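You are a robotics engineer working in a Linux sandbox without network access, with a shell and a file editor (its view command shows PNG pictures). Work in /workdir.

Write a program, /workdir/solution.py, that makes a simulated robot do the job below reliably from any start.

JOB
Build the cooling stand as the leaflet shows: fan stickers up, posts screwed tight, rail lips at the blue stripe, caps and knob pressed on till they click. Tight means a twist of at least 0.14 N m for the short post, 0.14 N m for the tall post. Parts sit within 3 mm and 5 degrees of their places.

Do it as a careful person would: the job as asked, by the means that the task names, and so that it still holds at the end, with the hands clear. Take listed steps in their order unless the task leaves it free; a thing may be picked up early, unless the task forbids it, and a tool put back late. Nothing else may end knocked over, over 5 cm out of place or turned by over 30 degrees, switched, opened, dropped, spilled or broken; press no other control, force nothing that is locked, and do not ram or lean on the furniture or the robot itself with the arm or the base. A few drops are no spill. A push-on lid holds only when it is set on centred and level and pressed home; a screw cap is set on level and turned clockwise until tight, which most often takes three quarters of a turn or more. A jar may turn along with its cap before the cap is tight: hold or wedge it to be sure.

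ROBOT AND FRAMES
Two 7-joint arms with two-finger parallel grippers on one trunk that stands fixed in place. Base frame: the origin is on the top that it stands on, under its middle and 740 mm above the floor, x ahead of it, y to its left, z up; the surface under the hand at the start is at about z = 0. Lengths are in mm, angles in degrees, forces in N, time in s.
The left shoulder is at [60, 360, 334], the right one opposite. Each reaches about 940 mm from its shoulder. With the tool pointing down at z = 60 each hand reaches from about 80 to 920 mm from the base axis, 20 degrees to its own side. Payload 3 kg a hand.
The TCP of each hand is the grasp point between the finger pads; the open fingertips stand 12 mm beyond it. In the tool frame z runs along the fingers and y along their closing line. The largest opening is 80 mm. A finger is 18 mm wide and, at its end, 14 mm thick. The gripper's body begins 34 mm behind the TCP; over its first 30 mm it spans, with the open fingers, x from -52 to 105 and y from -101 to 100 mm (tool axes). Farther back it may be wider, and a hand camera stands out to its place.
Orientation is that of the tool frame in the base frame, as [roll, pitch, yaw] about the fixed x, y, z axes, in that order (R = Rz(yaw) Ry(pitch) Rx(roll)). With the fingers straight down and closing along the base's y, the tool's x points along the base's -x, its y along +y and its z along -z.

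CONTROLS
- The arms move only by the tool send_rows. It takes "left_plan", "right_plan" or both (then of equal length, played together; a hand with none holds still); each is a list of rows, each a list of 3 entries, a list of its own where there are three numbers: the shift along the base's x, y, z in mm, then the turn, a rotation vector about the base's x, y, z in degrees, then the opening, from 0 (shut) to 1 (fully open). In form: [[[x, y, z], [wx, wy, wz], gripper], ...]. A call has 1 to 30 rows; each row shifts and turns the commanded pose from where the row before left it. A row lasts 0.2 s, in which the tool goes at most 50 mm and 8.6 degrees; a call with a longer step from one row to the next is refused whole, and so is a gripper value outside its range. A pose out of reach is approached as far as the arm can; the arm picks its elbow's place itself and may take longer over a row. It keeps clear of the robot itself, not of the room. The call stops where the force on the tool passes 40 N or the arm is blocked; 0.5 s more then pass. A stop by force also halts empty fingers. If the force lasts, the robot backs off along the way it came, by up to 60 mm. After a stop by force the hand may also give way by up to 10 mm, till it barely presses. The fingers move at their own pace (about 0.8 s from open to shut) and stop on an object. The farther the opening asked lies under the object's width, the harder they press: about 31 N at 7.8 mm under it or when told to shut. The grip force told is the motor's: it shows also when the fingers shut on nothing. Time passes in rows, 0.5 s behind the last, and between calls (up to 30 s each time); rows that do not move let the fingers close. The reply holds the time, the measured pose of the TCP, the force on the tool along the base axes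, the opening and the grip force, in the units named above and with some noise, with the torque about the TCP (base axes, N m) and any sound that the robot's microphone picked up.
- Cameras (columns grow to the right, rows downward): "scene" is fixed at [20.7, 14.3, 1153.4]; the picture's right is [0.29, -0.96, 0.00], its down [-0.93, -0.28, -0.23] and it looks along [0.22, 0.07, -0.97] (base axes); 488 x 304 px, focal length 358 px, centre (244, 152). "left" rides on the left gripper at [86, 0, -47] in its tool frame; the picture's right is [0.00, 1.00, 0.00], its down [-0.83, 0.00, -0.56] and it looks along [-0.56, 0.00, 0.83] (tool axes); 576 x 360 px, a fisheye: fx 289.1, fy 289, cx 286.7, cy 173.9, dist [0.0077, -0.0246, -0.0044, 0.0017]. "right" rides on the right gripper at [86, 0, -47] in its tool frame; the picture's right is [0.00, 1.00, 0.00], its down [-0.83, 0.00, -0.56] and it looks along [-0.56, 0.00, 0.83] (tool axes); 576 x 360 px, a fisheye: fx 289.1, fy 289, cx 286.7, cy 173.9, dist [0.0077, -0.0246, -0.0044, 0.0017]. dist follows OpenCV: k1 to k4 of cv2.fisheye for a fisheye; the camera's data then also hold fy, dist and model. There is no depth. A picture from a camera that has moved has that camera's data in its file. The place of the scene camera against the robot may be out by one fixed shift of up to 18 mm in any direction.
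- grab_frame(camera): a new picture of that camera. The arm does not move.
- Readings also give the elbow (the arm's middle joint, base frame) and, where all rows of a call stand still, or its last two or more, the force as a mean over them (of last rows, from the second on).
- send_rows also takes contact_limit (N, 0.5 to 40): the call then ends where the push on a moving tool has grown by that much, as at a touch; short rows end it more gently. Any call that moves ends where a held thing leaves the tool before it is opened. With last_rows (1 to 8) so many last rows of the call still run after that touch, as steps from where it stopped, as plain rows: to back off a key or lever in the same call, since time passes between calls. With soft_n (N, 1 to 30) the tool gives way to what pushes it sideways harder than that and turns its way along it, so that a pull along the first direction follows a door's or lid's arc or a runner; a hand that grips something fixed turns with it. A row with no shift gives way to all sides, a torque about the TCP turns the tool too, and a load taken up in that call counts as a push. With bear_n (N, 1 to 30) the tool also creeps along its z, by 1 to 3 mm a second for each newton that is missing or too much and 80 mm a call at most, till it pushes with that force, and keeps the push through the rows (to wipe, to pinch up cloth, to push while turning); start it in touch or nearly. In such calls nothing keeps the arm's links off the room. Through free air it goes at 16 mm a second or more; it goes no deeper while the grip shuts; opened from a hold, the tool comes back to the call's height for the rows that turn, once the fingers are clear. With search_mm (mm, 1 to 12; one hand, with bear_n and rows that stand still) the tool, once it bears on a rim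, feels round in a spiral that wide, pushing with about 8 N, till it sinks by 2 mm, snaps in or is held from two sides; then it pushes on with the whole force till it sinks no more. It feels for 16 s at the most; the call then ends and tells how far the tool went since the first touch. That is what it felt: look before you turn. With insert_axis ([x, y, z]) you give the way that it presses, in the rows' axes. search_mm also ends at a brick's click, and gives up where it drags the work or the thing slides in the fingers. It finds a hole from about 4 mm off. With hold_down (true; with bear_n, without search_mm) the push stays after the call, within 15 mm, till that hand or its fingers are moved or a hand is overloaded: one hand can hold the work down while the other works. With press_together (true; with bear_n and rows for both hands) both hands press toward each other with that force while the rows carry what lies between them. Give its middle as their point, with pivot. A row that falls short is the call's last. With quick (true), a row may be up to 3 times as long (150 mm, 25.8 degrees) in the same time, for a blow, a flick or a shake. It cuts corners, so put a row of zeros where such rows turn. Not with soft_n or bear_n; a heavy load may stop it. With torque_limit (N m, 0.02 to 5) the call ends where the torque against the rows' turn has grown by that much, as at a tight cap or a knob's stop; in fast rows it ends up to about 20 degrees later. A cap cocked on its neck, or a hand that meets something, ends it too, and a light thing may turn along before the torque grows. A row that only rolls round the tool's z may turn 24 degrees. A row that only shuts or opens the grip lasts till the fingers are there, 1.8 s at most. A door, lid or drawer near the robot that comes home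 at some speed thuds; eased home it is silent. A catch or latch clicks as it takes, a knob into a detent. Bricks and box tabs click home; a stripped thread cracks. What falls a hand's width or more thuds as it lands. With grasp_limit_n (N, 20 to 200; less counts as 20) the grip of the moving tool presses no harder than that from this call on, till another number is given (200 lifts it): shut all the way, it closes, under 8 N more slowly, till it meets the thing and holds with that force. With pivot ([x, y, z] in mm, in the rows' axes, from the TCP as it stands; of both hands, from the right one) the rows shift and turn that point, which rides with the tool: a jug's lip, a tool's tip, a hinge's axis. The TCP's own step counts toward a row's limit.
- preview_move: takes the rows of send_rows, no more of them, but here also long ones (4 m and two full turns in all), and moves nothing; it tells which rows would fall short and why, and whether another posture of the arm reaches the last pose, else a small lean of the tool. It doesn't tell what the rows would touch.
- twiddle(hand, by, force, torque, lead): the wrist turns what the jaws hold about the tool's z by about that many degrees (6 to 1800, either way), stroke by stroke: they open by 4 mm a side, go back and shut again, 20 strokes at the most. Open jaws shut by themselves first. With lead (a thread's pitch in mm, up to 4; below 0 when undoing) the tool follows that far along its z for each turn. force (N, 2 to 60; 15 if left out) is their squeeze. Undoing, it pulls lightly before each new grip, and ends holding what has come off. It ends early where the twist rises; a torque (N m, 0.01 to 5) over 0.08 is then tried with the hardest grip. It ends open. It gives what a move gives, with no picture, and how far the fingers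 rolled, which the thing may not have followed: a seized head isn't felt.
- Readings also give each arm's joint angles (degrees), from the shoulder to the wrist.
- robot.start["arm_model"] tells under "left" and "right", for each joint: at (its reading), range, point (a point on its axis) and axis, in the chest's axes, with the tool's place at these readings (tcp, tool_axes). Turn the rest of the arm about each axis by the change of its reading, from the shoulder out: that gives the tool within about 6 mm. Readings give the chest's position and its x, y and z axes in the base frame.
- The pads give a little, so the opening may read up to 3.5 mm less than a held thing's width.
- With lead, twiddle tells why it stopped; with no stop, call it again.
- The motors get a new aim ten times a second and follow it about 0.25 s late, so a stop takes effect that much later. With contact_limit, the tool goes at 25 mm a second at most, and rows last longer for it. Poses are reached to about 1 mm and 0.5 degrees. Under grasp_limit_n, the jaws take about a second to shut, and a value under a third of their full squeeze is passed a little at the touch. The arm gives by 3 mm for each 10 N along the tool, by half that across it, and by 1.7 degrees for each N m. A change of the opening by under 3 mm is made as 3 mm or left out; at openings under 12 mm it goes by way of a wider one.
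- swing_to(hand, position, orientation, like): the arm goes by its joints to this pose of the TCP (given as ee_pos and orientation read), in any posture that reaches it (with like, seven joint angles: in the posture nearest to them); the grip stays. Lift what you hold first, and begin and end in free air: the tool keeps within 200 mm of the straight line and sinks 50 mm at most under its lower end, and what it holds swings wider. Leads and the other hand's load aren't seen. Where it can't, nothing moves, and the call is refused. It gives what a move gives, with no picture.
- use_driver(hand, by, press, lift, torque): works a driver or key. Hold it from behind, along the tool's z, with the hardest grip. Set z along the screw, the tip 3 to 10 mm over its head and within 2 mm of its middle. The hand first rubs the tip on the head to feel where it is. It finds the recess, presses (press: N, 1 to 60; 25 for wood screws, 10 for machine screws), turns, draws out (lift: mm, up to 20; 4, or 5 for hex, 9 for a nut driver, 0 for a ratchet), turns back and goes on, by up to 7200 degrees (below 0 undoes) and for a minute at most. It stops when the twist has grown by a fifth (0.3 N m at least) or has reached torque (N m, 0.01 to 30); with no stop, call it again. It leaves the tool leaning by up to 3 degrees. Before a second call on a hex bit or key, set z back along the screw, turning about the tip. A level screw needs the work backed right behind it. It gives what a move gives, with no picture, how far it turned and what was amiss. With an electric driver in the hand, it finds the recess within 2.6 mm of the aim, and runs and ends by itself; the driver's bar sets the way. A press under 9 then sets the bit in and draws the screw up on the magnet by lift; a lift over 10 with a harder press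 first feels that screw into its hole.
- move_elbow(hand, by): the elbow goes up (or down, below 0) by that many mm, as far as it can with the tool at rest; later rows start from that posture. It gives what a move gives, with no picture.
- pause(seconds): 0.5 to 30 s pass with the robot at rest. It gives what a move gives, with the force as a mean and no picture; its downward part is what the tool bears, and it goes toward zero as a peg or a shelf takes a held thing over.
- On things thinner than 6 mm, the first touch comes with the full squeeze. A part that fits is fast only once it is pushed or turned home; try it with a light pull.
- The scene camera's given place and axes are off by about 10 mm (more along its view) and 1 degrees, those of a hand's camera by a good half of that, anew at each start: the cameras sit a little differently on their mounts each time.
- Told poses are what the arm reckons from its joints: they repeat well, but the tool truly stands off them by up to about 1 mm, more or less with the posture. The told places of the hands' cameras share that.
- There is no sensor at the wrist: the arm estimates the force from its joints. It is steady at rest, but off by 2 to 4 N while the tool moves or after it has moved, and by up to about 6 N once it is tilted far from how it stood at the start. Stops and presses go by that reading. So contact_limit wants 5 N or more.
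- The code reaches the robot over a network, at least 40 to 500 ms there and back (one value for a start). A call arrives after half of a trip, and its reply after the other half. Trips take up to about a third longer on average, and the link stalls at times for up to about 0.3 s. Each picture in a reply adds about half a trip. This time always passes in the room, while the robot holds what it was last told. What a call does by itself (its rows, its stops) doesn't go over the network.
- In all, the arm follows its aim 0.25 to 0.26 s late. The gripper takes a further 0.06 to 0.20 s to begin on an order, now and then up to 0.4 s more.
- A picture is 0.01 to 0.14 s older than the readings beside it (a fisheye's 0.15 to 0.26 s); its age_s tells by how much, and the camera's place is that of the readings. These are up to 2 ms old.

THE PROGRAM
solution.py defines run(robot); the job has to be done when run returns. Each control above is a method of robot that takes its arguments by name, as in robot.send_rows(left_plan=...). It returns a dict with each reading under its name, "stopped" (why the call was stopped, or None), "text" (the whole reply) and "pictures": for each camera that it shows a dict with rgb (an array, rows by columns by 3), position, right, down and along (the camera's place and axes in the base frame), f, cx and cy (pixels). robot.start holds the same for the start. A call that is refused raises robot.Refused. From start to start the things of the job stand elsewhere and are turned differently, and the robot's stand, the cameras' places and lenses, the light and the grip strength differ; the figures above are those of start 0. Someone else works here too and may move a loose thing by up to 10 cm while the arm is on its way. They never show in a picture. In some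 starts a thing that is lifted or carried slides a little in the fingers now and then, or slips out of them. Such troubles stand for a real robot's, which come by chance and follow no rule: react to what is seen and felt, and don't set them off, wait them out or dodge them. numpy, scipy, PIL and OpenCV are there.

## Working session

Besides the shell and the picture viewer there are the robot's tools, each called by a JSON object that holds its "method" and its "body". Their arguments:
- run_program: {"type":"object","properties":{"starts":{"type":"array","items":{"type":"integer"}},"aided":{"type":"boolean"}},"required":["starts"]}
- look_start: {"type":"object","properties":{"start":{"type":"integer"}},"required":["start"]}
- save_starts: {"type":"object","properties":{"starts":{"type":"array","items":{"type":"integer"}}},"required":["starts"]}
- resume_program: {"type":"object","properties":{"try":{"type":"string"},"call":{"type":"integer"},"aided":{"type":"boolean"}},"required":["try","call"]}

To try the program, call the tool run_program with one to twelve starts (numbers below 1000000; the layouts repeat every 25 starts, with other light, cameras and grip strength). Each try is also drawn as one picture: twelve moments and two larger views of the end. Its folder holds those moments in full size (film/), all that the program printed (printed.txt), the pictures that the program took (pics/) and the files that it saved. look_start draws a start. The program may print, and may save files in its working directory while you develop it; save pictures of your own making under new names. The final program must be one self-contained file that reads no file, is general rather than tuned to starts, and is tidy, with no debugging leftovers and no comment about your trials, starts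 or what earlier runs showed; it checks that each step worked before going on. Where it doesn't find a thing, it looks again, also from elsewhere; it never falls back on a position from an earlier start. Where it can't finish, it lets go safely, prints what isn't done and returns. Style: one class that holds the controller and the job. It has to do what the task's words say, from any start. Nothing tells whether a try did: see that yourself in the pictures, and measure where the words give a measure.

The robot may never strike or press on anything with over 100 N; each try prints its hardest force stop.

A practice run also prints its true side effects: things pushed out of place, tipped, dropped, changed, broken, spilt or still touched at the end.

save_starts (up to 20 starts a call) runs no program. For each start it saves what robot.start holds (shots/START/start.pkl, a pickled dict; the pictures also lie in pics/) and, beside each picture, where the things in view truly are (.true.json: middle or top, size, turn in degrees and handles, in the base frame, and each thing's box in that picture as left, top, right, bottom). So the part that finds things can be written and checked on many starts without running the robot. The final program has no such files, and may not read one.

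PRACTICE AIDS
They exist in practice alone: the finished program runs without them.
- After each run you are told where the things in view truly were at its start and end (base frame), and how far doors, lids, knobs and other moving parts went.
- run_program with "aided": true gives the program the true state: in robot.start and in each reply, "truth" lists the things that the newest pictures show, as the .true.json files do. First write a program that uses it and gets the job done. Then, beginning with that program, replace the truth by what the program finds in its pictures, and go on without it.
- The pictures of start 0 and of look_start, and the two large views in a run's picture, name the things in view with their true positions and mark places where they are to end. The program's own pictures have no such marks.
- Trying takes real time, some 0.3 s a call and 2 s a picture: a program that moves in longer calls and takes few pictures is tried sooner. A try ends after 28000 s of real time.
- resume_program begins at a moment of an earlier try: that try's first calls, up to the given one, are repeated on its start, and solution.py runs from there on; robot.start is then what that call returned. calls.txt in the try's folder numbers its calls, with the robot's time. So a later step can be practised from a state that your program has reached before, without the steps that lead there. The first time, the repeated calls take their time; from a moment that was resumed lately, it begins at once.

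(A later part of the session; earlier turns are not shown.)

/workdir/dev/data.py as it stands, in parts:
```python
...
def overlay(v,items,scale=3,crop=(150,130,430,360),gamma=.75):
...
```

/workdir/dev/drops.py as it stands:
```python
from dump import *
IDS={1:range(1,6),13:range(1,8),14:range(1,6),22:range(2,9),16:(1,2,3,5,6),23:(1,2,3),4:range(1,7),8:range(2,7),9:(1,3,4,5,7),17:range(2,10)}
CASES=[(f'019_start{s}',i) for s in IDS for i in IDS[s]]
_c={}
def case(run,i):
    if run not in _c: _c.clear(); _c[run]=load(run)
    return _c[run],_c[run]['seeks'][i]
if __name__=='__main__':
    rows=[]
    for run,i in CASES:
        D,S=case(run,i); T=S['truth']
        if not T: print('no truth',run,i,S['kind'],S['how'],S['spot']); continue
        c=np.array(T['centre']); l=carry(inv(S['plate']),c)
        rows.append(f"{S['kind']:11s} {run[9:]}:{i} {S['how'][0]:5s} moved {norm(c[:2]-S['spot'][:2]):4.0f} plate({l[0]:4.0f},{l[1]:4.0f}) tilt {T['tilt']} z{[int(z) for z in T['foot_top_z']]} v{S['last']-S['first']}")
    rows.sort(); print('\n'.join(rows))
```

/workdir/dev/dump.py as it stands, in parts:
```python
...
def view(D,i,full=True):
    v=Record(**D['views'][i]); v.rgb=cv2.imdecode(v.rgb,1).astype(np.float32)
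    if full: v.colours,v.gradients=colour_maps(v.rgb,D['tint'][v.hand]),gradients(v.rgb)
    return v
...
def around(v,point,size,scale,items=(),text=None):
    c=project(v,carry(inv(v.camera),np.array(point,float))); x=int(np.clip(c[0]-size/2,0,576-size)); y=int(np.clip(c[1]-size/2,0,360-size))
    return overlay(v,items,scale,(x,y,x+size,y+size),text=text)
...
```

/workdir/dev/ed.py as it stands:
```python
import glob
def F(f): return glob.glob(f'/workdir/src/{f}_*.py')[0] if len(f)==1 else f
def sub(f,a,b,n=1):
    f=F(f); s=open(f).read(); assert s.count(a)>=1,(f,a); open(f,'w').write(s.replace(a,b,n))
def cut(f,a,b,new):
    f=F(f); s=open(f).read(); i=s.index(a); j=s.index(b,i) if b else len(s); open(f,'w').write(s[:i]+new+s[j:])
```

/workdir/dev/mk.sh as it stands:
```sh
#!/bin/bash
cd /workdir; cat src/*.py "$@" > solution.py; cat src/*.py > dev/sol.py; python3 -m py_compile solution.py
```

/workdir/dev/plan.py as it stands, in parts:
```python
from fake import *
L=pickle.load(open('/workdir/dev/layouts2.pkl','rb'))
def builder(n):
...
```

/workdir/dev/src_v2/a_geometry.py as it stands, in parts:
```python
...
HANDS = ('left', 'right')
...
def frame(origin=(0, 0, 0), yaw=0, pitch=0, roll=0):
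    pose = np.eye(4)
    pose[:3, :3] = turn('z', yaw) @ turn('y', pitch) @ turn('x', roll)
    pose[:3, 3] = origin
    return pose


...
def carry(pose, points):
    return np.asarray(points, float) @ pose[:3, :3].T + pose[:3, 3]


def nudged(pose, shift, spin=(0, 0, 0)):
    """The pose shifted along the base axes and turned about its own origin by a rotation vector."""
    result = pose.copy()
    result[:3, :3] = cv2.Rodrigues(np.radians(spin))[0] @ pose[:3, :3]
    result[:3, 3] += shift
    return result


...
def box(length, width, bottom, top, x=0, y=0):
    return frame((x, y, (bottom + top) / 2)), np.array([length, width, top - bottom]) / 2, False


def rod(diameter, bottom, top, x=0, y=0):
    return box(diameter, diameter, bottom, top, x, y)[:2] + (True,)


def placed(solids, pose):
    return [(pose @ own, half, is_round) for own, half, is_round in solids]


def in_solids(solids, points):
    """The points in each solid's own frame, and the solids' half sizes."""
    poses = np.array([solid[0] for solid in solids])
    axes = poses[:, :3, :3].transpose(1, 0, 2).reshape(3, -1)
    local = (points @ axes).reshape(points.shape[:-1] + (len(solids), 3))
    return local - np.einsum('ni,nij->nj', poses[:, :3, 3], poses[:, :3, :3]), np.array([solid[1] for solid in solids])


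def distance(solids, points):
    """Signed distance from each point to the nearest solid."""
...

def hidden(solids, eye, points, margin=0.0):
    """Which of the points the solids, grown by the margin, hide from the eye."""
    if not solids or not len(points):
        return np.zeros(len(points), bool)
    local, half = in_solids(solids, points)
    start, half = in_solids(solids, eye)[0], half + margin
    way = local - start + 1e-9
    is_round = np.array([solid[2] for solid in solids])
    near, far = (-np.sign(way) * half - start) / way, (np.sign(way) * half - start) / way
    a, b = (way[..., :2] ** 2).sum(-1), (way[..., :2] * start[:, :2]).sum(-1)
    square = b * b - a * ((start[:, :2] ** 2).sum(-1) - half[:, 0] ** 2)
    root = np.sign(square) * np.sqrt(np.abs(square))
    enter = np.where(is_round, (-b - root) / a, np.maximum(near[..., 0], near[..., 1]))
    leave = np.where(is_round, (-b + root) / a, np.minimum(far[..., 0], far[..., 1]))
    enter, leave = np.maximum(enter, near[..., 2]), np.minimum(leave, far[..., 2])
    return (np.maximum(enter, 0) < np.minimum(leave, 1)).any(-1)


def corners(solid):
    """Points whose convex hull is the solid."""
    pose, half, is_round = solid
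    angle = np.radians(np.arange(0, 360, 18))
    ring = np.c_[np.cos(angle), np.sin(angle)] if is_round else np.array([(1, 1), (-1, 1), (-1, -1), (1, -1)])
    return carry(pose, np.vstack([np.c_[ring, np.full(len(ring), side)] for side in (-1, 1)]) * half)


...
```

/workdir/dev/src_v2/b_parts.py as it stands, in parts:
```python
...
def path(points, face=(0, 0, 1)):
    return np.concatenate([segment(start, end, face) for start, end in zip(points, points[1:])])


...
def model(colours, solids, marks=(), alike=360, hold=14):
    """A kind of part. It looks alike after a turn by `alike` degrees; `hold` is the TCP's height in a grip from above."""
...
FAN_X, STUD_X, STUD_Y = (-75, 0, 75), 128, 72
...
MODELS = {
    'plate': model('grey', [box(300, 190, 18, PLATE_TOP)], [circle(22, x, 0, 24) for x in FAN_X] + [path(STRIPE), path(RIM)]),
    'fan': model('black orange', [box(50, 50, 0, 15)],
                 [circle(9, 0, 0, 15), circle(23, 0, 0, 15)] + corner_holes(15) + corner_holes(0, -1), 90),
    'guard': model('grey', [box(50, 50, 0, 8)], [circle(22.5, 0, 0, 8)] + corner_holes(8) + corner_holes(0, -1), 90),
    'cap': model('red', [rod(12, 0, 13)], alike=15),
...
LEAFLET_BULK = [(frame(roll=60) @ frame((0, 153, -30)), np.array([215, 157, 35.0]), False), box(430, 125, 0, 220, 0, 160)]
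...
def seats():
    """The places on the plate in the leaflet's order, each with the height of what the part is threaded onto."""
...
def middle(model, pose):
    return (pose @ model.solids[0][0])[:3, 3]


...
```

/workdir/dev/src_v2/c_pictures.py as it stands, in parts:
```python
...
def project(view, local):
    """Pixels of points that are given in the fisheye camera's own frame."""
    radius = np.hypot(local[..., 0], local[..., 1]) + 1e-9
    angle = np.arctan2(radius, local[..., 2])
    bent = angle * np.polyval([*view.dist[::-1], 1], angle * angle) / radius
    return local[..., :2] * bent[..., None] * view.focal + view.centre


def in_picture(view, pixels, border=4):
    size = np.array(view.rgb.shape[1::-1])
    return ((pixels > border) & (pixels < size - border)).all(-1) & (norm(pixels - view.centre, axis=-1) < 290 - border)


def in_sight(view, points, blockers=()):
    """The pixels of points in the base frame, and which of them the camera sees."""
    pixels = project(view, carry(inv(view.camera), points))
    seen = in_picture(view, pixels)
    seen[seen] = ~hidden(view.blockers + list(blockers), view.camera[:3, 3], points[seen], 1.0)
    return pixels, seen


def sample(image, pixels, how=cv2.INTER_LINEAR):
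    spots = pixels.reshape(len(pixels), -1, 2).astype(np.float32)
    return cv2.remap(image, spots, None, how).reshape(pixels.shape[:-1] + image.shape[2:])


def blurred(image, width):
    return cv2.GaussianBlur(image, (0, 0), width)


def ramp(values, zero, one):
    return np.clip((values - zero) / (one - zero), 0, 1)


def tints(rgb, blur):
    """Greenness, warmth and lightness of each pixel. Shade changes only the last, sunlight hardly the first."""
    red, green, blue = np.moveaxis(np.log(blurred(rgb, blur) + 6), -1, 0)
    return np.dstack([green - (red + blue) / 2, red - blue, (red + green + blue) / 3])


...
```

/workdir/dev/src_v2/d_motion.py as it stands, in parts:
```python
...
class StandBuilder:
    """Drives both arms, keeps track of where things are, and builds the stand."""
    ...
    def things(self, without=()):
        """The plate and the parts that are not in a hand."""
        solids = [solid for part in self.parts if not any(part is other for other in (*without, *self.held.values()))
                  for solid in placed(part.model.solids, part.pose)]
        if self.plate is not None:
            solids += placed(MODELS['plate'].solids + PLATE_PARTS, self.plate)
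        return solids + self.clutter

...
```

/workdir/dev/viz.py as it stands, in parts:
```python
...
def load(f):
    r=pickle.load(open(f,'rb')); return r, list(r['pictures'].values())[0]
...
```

View /workdir/m.png

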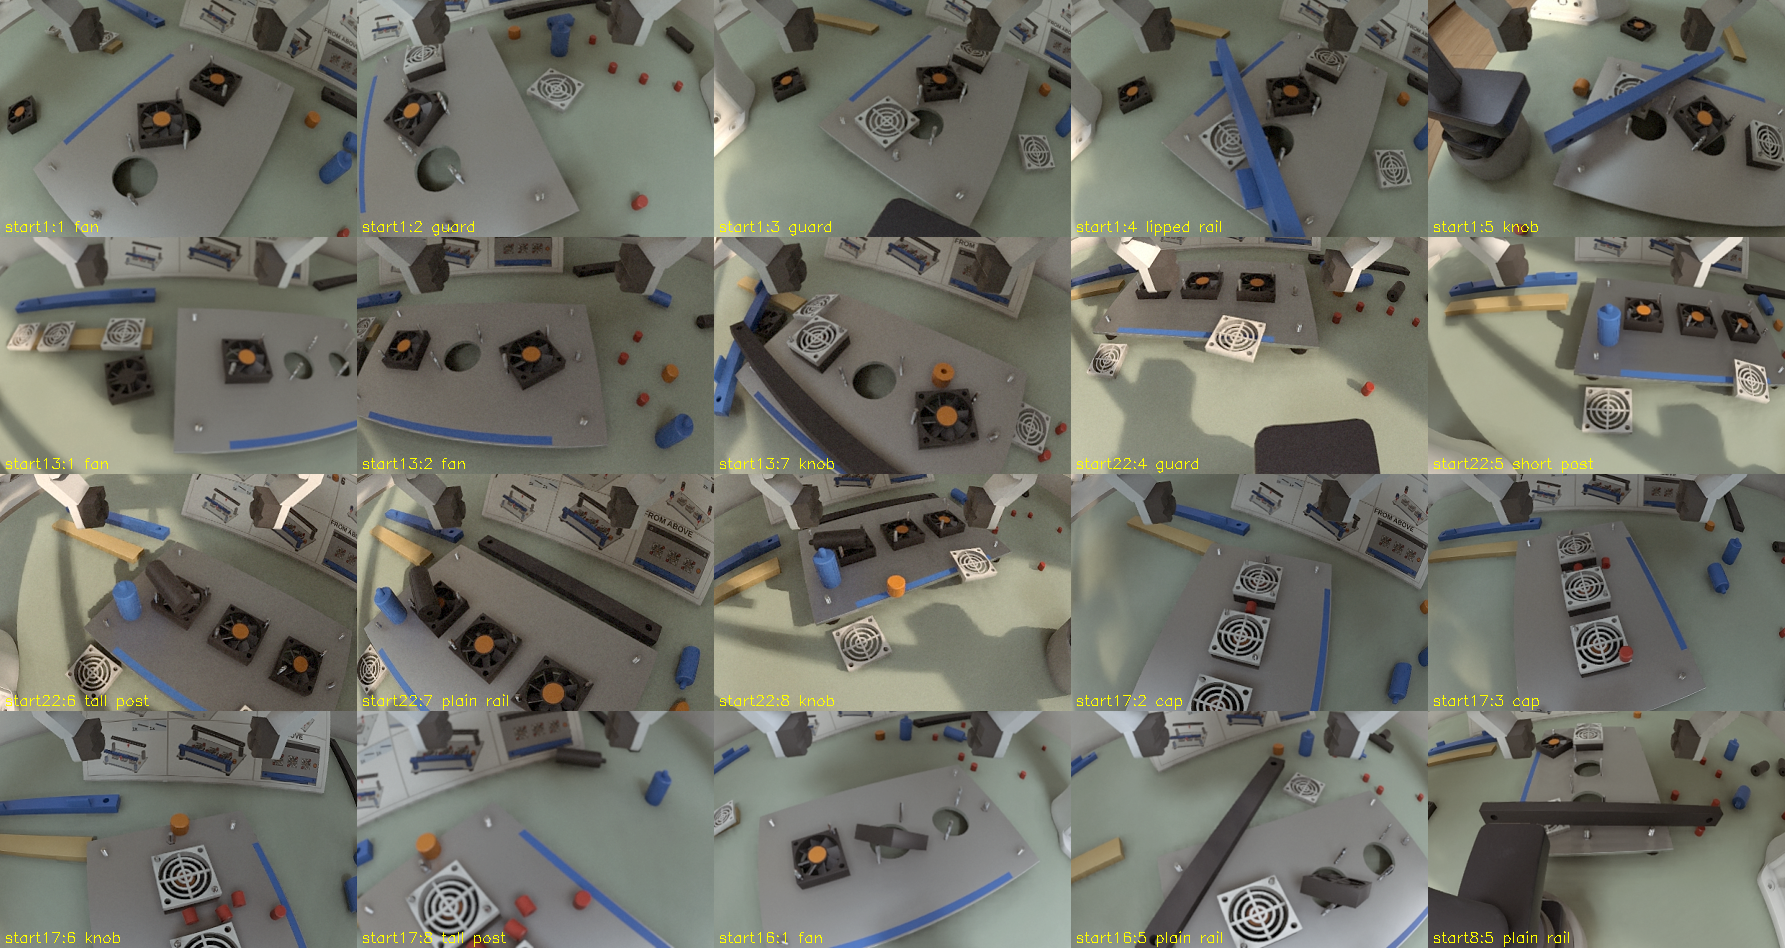

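```bash
cd /workdir && cat > /tmp/e.py <<'E'
import sys; sys.path.insert(0,'/workdir/dev')
from ed import *
cut('a','def hidden(','def corners(','''def entries(solids, eye, points, margin=0.0):
    """At what share of the way from the eye to each point the line enters each solid, grown by the margin."""
    local, half = in_solids(solids, points)
    start, half = in_solids(solids, eye)[0], half + margin
    way = local - start + 1e-9
    is_round = np.array([solid[2] for solid in solids])
    near, far = (-np.sign(way) * half - start) / way, (np.sign(way) * half - start) / way
    a, b = (way[..., :2] ** 2).sum(-1), (way[..., :2] * start[:, :2]).sum(-1)
    square = b * b - a * ((start[:, :2] ** 2).sum(-1) - half[:, 0] ** 2)
    root = np.sign(square) * np.sqrt(np.abs(square))
    enter = np.where(is_round, (-b - root) / a, np.maximum(near[..., 0], near[..., 1]))
    leave = np.where(is_round, (-b + root) / a, np.minimum(far[..., 0], far[..., 1]))
    enter, leave = np.maximum(np.maximum(enter, near[..., 2]), 0), np.minimum(leave, far[..., 2])
    return np.where(enter < leave, enter, np.inf)


def hidden(solids, eye, points, margin=0.0):
    """Which of the points the solids hide from the eye."""
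    if not solids or not len(points):
        return np.zeros(len(points), bool)
    return (entries(solids, eye, points, margin) < 1).any(-1)


''')
E
python3 /tmp/e.py; bash dev/mk.sh dev/dbg.py; cd dev; cat > rec.py <<'E'
from drops import *
def rays(view):
    """Points 1 mm from the camera, seen through every second pixel."""
    bent = (np.moveaxis(np.indices(view.rgb.shape[:2])[::-1, ::2, ::2], 0, -1) + 0.5 - view.centre) / view.focal
    radius, angles = norm(bent, axis=-1, keepdims=True), np.linspace(0, 1.3, 60)
    angle = np.interp(radius, angles * np.polyval([*view.dist[::-1], 1], angles ** 2), angles)
    return carry(view.camera, np.dstack([bent / radius * np.sin(angle), np.cos(angle)]))

def morph(image, how, size):
    return cv2.morphologyEx(image, how, cv2.getStructuringElement(cv2.MORPH_ELLIPSE, (size, size)))

def likeness(view, model, table, on_plate):
    """How much each pixel looks like the part: by the grid of a guard, by darkness on the plate, else by colour."""
    if model is MODELS['guard']:
        light = blurred(view.rgb.min(2), 0.6)
        high, low = morph(light, cv2.MORPH_CLOSE, 9), morph(light, cv2.MORPH_OPEN, 9)
        grid = morph((high - low) / (high + 0.5 * np.exp(table[2])), cv2.MORPH_CLOSE, 3)
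        return ramp(morph(grid, cv2.MORPH_OPEN, 15), 0.06, 0.2)
    colours, light, weight = dict(view.colours), tints(view.rgb, 0.9)[..., 2], on_plate + 1e-4
    for _ in range(3):
        shade = light - blurred(light * weight, 30) / blurred(weight, 30)
        weight = on_plate * (shade > -0.12) + 1e-4
    colours['black'] = np.where(on_plate > 0.5, ramp(shade, -0.15, -0.4) * (1 - colours['blue']) * (1 - colours['red']), colours['black'])
    return np.minimum(sum(colours[name] for name in model.colours), 1)

def evidence(b, view, model, table):
    """Layers of likeness, of whether it is not explained by a known thing, and of the distance to known things"""
    alike = [solid for part in b.parts if set(part.model.colours) & set(model.colours) for solid in placed(part.model.solids, part.pose)]
    alike += placed(LEAFLET_BULK[:1], b.leaflet) + view.blockers
    marks = [box(204, 12, 23, 24.2, 0, -89)] if 'blue' in model.colours else [rod(44, 23, 24.2, x) for x in FAN_X] if 'blue' not in model.colours and 'red' not in model.colours else []
    alike += placed(marks, b.plate)
    solids = alike + placed(MODELS['plate'].solids, b.plate) + b.things()
    depth, first = [], []
    for rows in np.array_split(rays(view), 12):
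        hits = entries(solids, view.camera[:3, 3], rows, 0.5)
        depth.append(hits.min(-1)); first.append(np.where(np.isfinite(depth[-1]), hits.argmin(-1), len(solids)))
    depth, first = (np.vstack(x).repeat(2, 0).repeat(2, 1) for x in (depth, first))
    on_plate = np.float32(first == len(alike))
    fresh = morph(np.float32(first >= len(alike)), cv2.MORPH_ERODE, 3)
    return np.dstack([likeness(view, model, table, on_plate), fresh, np.minimum(depth, 2000)]).astype(np.float32)

def build(D,S):
    b=StandBuilder.__new__(StandBuilder); b.held=dict.fromkeys(HANDS); b.plate,b.leaflet,b.edges=S['plate'],S['leaflet'],S['edges']; b.clutter=list(S['clutter']); b.tint=D['tint']
    b.parts=[Record(kind=k,model=MODELS[k],pose=P,seated=st) for k,P,st in S['parts']]; b.seats=seats()
    return b,[view(D,i) for i in range(S['first'],S['last'])]
if __name__=='__main__':
    ims=[]
    for a in sys.argv[1:]:
        s,i,k=map(int,a.split(':')); D,S=case(f'019_start{s}',i); b,V=build(D,S); v=V[k]; t0=time.time(); e=evidence(b,v,MODELS[S['kind']],D['tint'][v.hand]); print(round(time.time()-t0,1),end=' ')
        f=lambda im: cv2.resize(im,None,fx=.52,fy=.52,interpolation=cv2.INTER_AREA)
        m=np.uint8(np.dstack([(1-e[...,1])*.6,e[...,0],e[...,0]*e[...,1]])*255)[::-1,::-1].copy()
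        ims+=[f(overlay(v,text=f'{s}:{i} {S["kind"]}')),f(m)]
    cv2.imwrite('/workdir/m.png',grid(ims,6))
E
python3 rec.py 1:1:1 13:2:2 13:6:1 14:4:1 22:6:1 22:6:3 16:1:1 8:5:2 17:8:0 4:5:1 23:3:2 22:7:1 13:4:1 22:4:1 8:3:2 23:1:1 16:3:1 14:2:1
```

```text
0.5 0.4 0.4 0.4 0.4 0.4 0.5 0.5 0.4 0.4 0.4 0.4 0.3 0.3 0.3 0.3 0.3 0.3 
```

View /workdir/m.png

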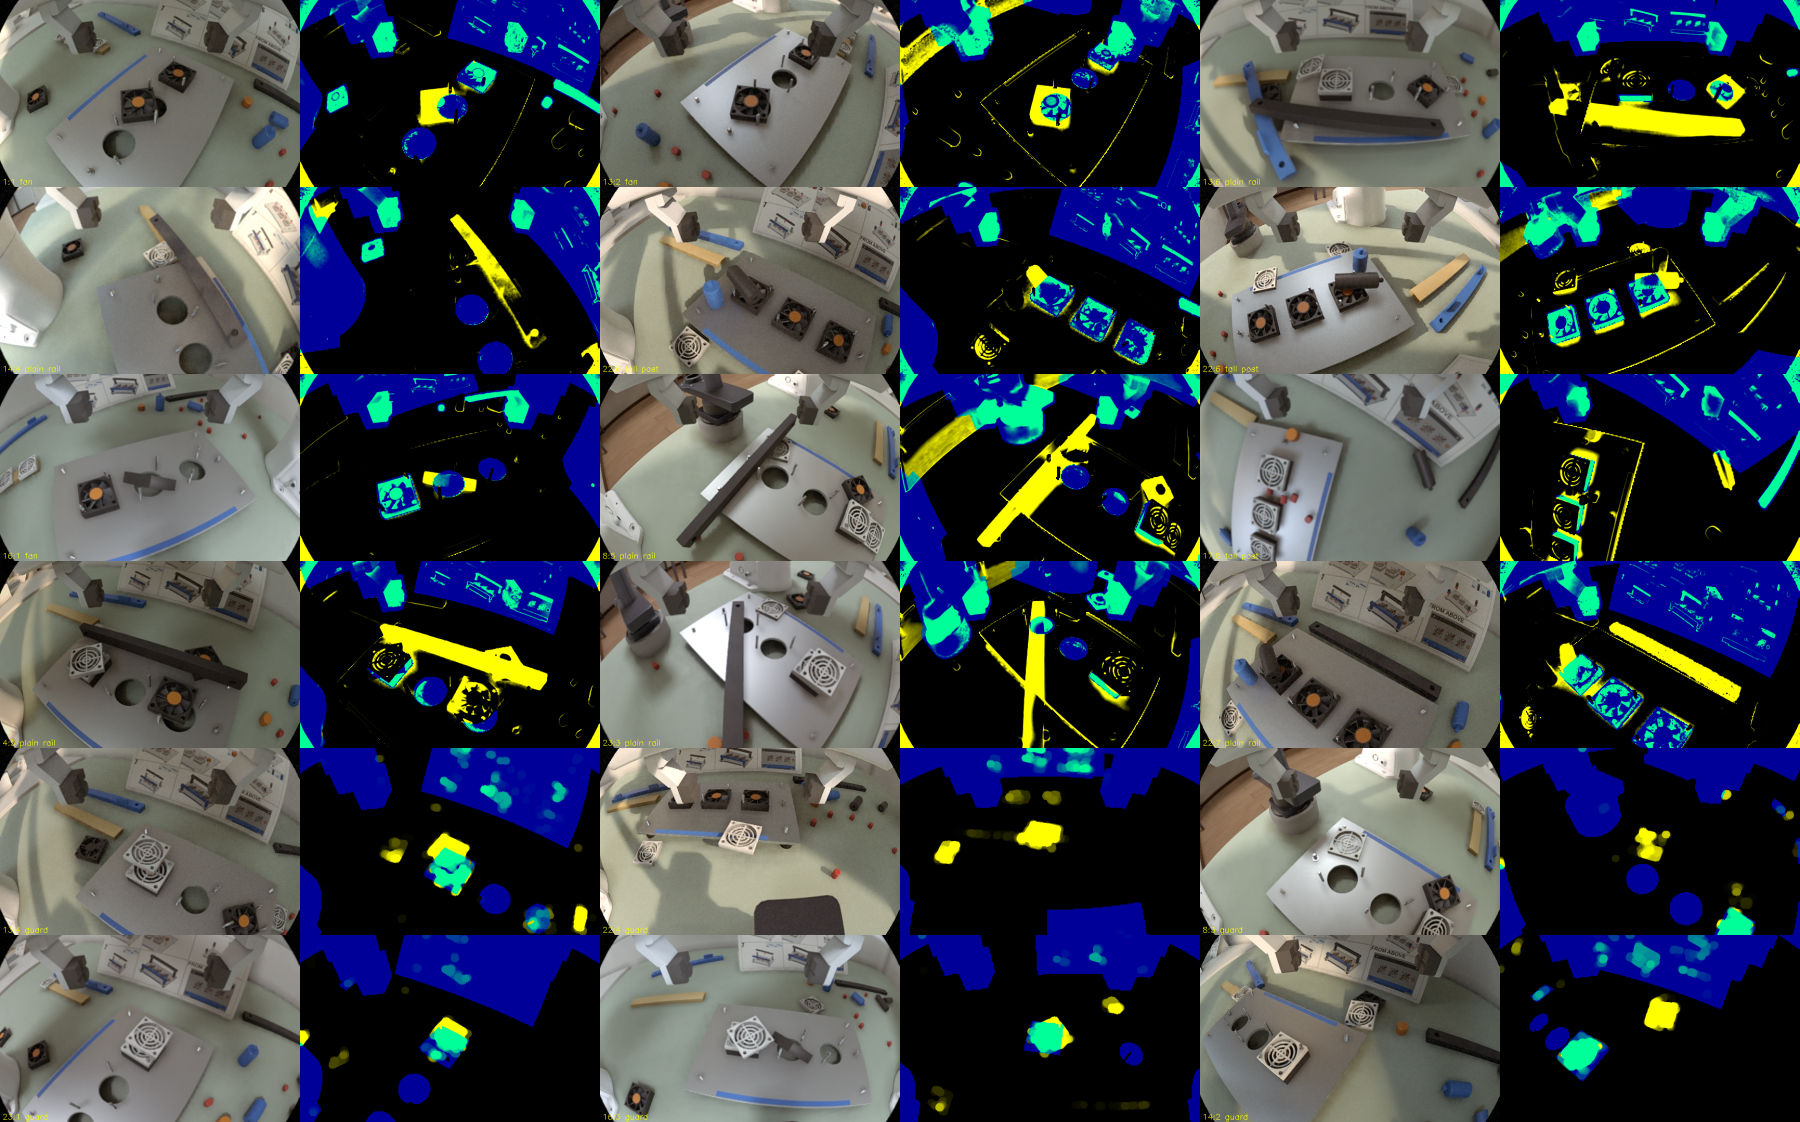

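```bash
cd /workdir/dev && cat > rec2.py <<'E'
from rec import *
VOXEL=3.0
MARKS=[box(204, 12, 23, 24.2, 0, -89)] + [rod(44, 23, 24.2, x) for x in FAN_X]
def evidence(b, view, model, table):
    solids = placed(MODELS['plate'].solids + MARKS, b.plate) + b.things() + placed(LEAFLET_BULK[:1], b.leaflet) + view.blockers
    hits = np.vstack([entries(solids, view.camera[:3, 3], rows, 0.5).astype(np.float32) for rows in np.array_split(rays(view), 12)])
    depth, on_plate = (x.repeat(2, 0).repeat(2, 1).astype(np.float32) for x in (hits.min(-1), (hits.argmin(-1) == 0) & (hits[..., 0] < np.inf)))
    fresh = cv2.erode(np.maximum(on_plate, depth == np.inf), None)
    return np.dstack([likeness(view, model, table, on_plate) * (0.6 + 0.4 * fresh), np.minimum(depth, 2000)]).astype(np.float32)

def occupancy(views, layers, corner, size):
    grid = np.zeros(size, np.float32)
    for level in range(size[2]):
        points = corner + VOXEL * np.dstack([*np.indices(size[:2]), np.full(size[:2], level)])
        total, count = 0, 0
        for view, layer in zip(views, layers):
            local = carry(inv(view.camera), points)
            pixels = project(view, local)
            like, depth = np.moveaxis(sample(layer, pixels), -1, 0)
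            seen = in_picture(view, pixels) & (norm(local, axis=-1) < depth + 2)
            total, count = total + seen * like, count + seen
        grid[..., level] = (total / (count + 0.5)) ** 2
    return grid

CUBE=[nudged(np.eye(4),(0,0,0),v) for v in Rotation.create_group('O').as_rotvec(degrees=True)]
def search(model, grid, corner, count=3):
    chance, centre = np.random.default_rng(0), middle(model, np.eye(4))
    probes = chance.uniform(model.hull.min(0) - 9, model.hull.max(0) + 9, (8000, 3))
    depth = distance(model.solids, probes)
    probes = np.vstack([probes[depth < 0][:80], probes[(depth > 4) & (depth < 9)][:60]]) - centre
    weights = np.r_[np.full(80, 1 / 80), np.full(60, -0.5 / 60)]
    def rate(spots, turns):
        cells = (probes @ turns.as_matrix().transpose(0, 2, 1) + spots[:, None] - corner) / VOXEL
        return map_coordinates(grid, cells.T, order=1).T @ weights
    cells = np.argsort(grid, axis=None)[-3000:]
    odds = grid.ravel()[cells].astype(float) ** 3 + 1e-9
    spots = corner + VOXEL * np.array(np.unravel_index(chance.choice(cells, 20000, p=odds / odds.sum()), grid.shape)).T
    turns = Rotation.random(len(spots), random_state=0)
    best = np.argsort(-rate(spots, turns))[:200]
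    spots, turns = spots[best], turns[best]
    scores = rate(spots, turns)
    for width in np.geomspace(8, 0.8, 200):
        size = width * chance.uniform(0, 1, (len(spots), 1))
        shift = chance.normal(0, 1, spots.shape) * size * np.maximum(model.size / 50, 1)
        spin = chance.normal(0, 1, spots.shape) * size / (np.maximum(np.roll(model.size, 1), np.roll(model.size, 2)) / 2)
        tried = spots + turns.apply(shift), turns * Rotation.from_rotvec(spin)
        rates = rate(*tried); better = rates > scores
        scores = np.maximum(scores, rates); spots = np.where(better[:, None], tried[0], spots); turns = Rotation.from_quat(np.where(better[:, None], tried[1].as_quat(), turns.as_quat()))
    out = []
    for i in np.argsort(-scores):
        pose = nudged(np.eye(4), spots[i], turns[i].as_rotvec(degrees=True)) @ frame(-centre)
        if len(out) < count and scores[i] > 0.5 * scores.max() and all(distance(placed(model.solids, o), carry(pose, model.hull)).max() > 6 for _, o in out):
            out.append((scores[i], pose))
    return out, lambda P: rate(middle(model,P)[None], Rotation.from_matrix(P[None,:3,:3]))[0]
from scipy.ndimage import map_coordinates
def prep(run,i):
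    import os
    D,S=case(run,i); b,V=build(D,S); m=MODELS[S['kind']]; f=f'/tmp/occ_{run}_{i}.npy'
    corner=np.array([*(S['spot'][:2]-270),1.5])
    if not os.path.exists(f): np.save(f,occupancy(V,[evidence(b,v,m,D['tint'][v.hand]) for v in V],corner,(180,180,40)))
    return D,S,b,V,m,np.load(f),corner
def tile(V,m,P,text,bl=()):
    c=middle(m,P); V=sorted(V,key=lambda v:-in_sight(v,carry(P,m.body))[1].mean()-.01*(v is V[1]))
    size=int(np.clip(m.size.max()*2.6,50,360)); return cv2.resize(around(V[0],c,size,360/size if size<300 else 1,[(m,P,bl)],text=text),(220,220),interpolation=cv2.INTER_AREA)
if __name__=='__main__':
    ims=[]; k=int(sys.argv[1])
    for run,i in CASES[k::2]:
        t0=time.time(); D,S,b,V,m,g,corner=prep(run,i); t1=time.time(); out,_=search(m,g,corner); T=S['truth']
        print(f"{run[9:]}:{i} {S['kind']} {t1-t0:.0f}+{time.time()-t1:.0f}s",T and (T['tilt'],),' | '.join(f"{s:.2f} t{np.degrees(np.arccos(abs(P[2,2]))):.0f} "+(f"e{norm(middle(m,P)-T['centre']):.0f}" if T else f"z{middle(m,P)[2]:.0f}") for s,P in out),flush=True)
        ims.append(tile(V,m,out[0][1],f'{run[9:]}:{i} {out[0][0]:.2f}'))
    cv2.imwrite(f'/workdir/m{k}.png',grid(ims,7))
E
export OMP_NUM_THREADS=1 OPENBLAS_NUM_THREADS=1; (timeout 570 python3 rec2.py 0 > /tmp/a.txt 2>&1 & timeout 570 python3 rec2.py 1 > /tmp/b.txt 2>&1; wait); cat /tmp/a.txt /tmp/b.txt | sort -k2,2 -s
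```

```text
17:2 cap 4+1s (90,) 0.58 t31 e2
17:4 cap 4+1s (87,) 0.62 t11 e1
17:3 cap 4+1s (90,) 0.71 t10 e2
17:5 cap 4+1s (0,) 0.60 t17 e1
1:1 fan 4+1s (0,) 0.59 t48 e13 | 0.59 t54 e14 | 0.59 t56 e15
13:2 fan 4+1s None 0.54 t25 z80 | 0.54 t21 z78 | 0.54 t26 z78
14:1 fan 4+1s (180,) 0.70 t1 e1 | 0.70 t7 e4 | 0.69 t6 e4
16:1 fan 4+1s (126,) 0.43 t68 e15 | 0.42 t74 e16 | 0.42 t67 e16
4:1 fan 3+1s (0,) 0.63 t22 e9 | 0.63 t8 e4 | 0.63 t14 e6
8:2 fan 4+1s (18,) 0.66 t2 e7 | 0.66 t1 e9 | 0.66 t0 e13
13:1 fan 5+1s None 0.65 t37 z15 | 0.64 t46 z17 | 0.63 t25 z14
4:2 fan 5+1s (0,) 0.56 t46 e14 | 0.55 t48 e14 | 0.55 t61 e14
9:1 fan 4+1s (180,) 0.52 t7 e4 | 0.50 t4 e2 | 0.50 t28 e8
1:3 guard 4+1s None 0.56 t13 z8 | 0.56 t12 z9 | 0.55 t9 z7
13:4 guard 4+1s (0,) 0.46 t76 e19 | 0.46 t77 e19 | 0.46 t74 e19
22:3 guard 2+1s None 0.64 t7 z7 | 0.64 t11 z9 | 0.63 t16 z10
16:3 guard 3+1s None 0.54 t19 z10 | 0.54 t12 z9 | 0.53 t18 z10
23:2 guard 3+1s (180,) 0.49 t81 e20 | 0.49 t3 e5 | 0.48 t2 e2
4:3 guard 3+1s None 0.27 t8 z52 | 0.26 t8 z53 | 0.25 t8 z53
8:4 guard 3+1s (0,) 0.40 t2 e2 | 0.40 t9 e6 | 0.39 t23 e6
9:3 guard 4+1s (9,) 0.30 t66 e18 | 0.30 t67 e18 | 0.30 t67 e17
1:2 guard 4+1s None 0.70 t6 z6 | 0.69 t9 z8 | 0.69 t12 z8
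13:3 guard 4+1s (180,) 0.60 t25 e9 | 0.60 t18 e7 | 0.58 t29 e11
14:2 guard 4+1s (161,) 0.60 t31 e5 | 0.59 t41 e7 | 0.59 t26 e10
22:2 guard 4+1s (0,) 0.66 t2 e2 | 0.66 t13 e5 | 0.66 t1 e4
22:4 guard 4+1s None 0.53 t73 z29 | 0.53 t72 z30 | 0.53 t72 z27
16:2 guard 3+1s None 0.39 t27 z13 | 0.39 t22 z11 | 0.39 t23 z12
23:1 guard 3+1s (9,) 0.27 t65 e14 | 0.27 t60 e14 | 0.27 t58 e14
4:4 guard 4+1s (23,) 0.66 t31 e2 | 0.66 t33 e4 | 0.66 t38 e4
8:3 guard 3+1s (0,) 0.60 t2 e3 | 0.57 t4 e1 | 0.56 t2 e4
9:4 guard 4+1s (0,) 0.71 t2 e2 | 0.70 t7 e3 | 0.69 t6 e3
1:5 knob 3+1s None 0.55 t61 z12 | 0.52 t85 z11
14:5 knob 4+1s None 0.61 t4 z10 | 0.59 t61 z11
16:6 knob 3+1s None 0.60 t87 z11 | 0.59 t1 z10 | 0.55 t60 z11
8:6 knob 3+1s None 0.59 t68 z11 | 0.55 t88 z11
17:6 knob 4+1s None 0.51 t16 z32 | 0.49 t72 z34
13:7 knob 4+1s None 0.39 t32 z34 | 0.37 t20 z33
22:8 knob 4+1s None 0.36 t65 z36 | 0.34 t77 z38
4:6 knob 4+1s None 0.37 t82 z31 | 0.36 t64 z35 | 0.35 t87 z32
9:7 knob 4+1s None 0.69 t63 z11 | 0.64 t32 z12
14:3 lipped rail 3+1s (97,) 0.69 t81 e4 | 0.69 t87 e5 | 0.69 t73 e6
9:5 lipped rail 4+1s (137,) 0.59 t24 e11 | 0.58 t54 e10 | 0.58 t77 e15
1:4 lipped rail 4+1s None 0.59 t86 z44 | 0.59 t88 z47 | 0.58 t85 z45
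13:5 lipped rail 3+1s (0,) 0.59 t62 e17 | 0.59 t69 e21 | 0.58 t70 e26
17:9 lipped rail 4+1s (73,) 0.57 t74 e7 | 0.56 t69 e8 | 0.55 t85 e15
13:6 plain rail 4+1s (162,) 0.57 t5 e59 | 0.56 t4 e58 | 0.55 t1 e48
22:7 plain rail 4+2s None 0.23 t40 z115 | 0.23 t36 z79 | 0.22 t48 z65
4:5 plain rail 4+1s (87,) 0.64 t76 e4 | 0.63 t64 e2 | 0.62 t83 e3
14:4 plain rail 3+1s (29,) 0.26 t2 e46 | 0.26 t3 e49 | 0.25 t76 e5
16:5 plain rail 4+1s None 0.54 t19 z35 | 0.54 t50 z31 | 0.53 t48 z34
23:3 plain rail 4+1s (0,) 0.58 t22 e7 | 0.57 t0 e5 | 0.56 t81 e7
8:5 plain rail 4+1s (91,) 0.57 t88 e5 | 0.56 t84 e5 | 0.55 t85 e10
22:5 short post 4+1s None 0.73 t3 z46 | 0.71 t4 z49
17:7 short post 3+1s (90,) 0.72 t85 e6 | 0.71 t75 e7 | 0.70 t84 e6
17:8 tall post 4+1s None 0.56 t89 z14 | 0.55 t81 z12 | 0.55 t88 z14
22:6 tall post 4+1s None 0.49 t31 z57 | 0.48 t26 z54 | 0.48 t24 z53
```

```bash
cd /workdir && wc -l src/*.py && ls dev
```

```text
  273 src/a_geometry.py
  229 src/b_parts.py
  262 src/c_pictures.py
  312 src/d_motion.py
  178 src/e_seeing.py
  189 src/f_planning.py
  231 src/g_handling.py
   75 src/h_job.py
 1749 total
base.py
cal.pkl
data.py
dbg.py
drops.py
dump.py
ed.py
exp_base.py
exp_collect.py
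exp_common.py
exp_drop.py
exp_fan.py
exp_post.py
exp_post2.py
exp_probe.py
exp_rake.py
exp_stand.py
exp_survey.py
fake.py
fit0.py
kin.py
layouts.pkl
layouts.py
layouts2.pkl
layouts2.py
lg.py
mk.sh
old_c.py
old_f.py
plan.py
plan1.py
rec.py
rec2.py
show.py
sk.py
sol.py
src_v1
src_v2
swings.pkl
t1.py
t10.py
t11.py
t12.py
t13.py
t14.py
t15.py
t16.py
t17.py
t18.py
t19.py
t2.py
t20.py
t21.py
t22.py
t23.py
t24.py
t25.py
t26.py
t27.py
t28.py
t29.py
t3.py
t30.py
t31.py
t32.py
t33.py
t34.py
t35.py
t36.py
t37.py
t38.py
t39.py
t4.py
t40.py
t41.py
t42.py
t43.py
t44.py
t5.py
t6.py
t7.py
t8.py
t9.py
top.py
tq.py
v1.py
viz.py
x_lr.pkl
x_r.pkl
```

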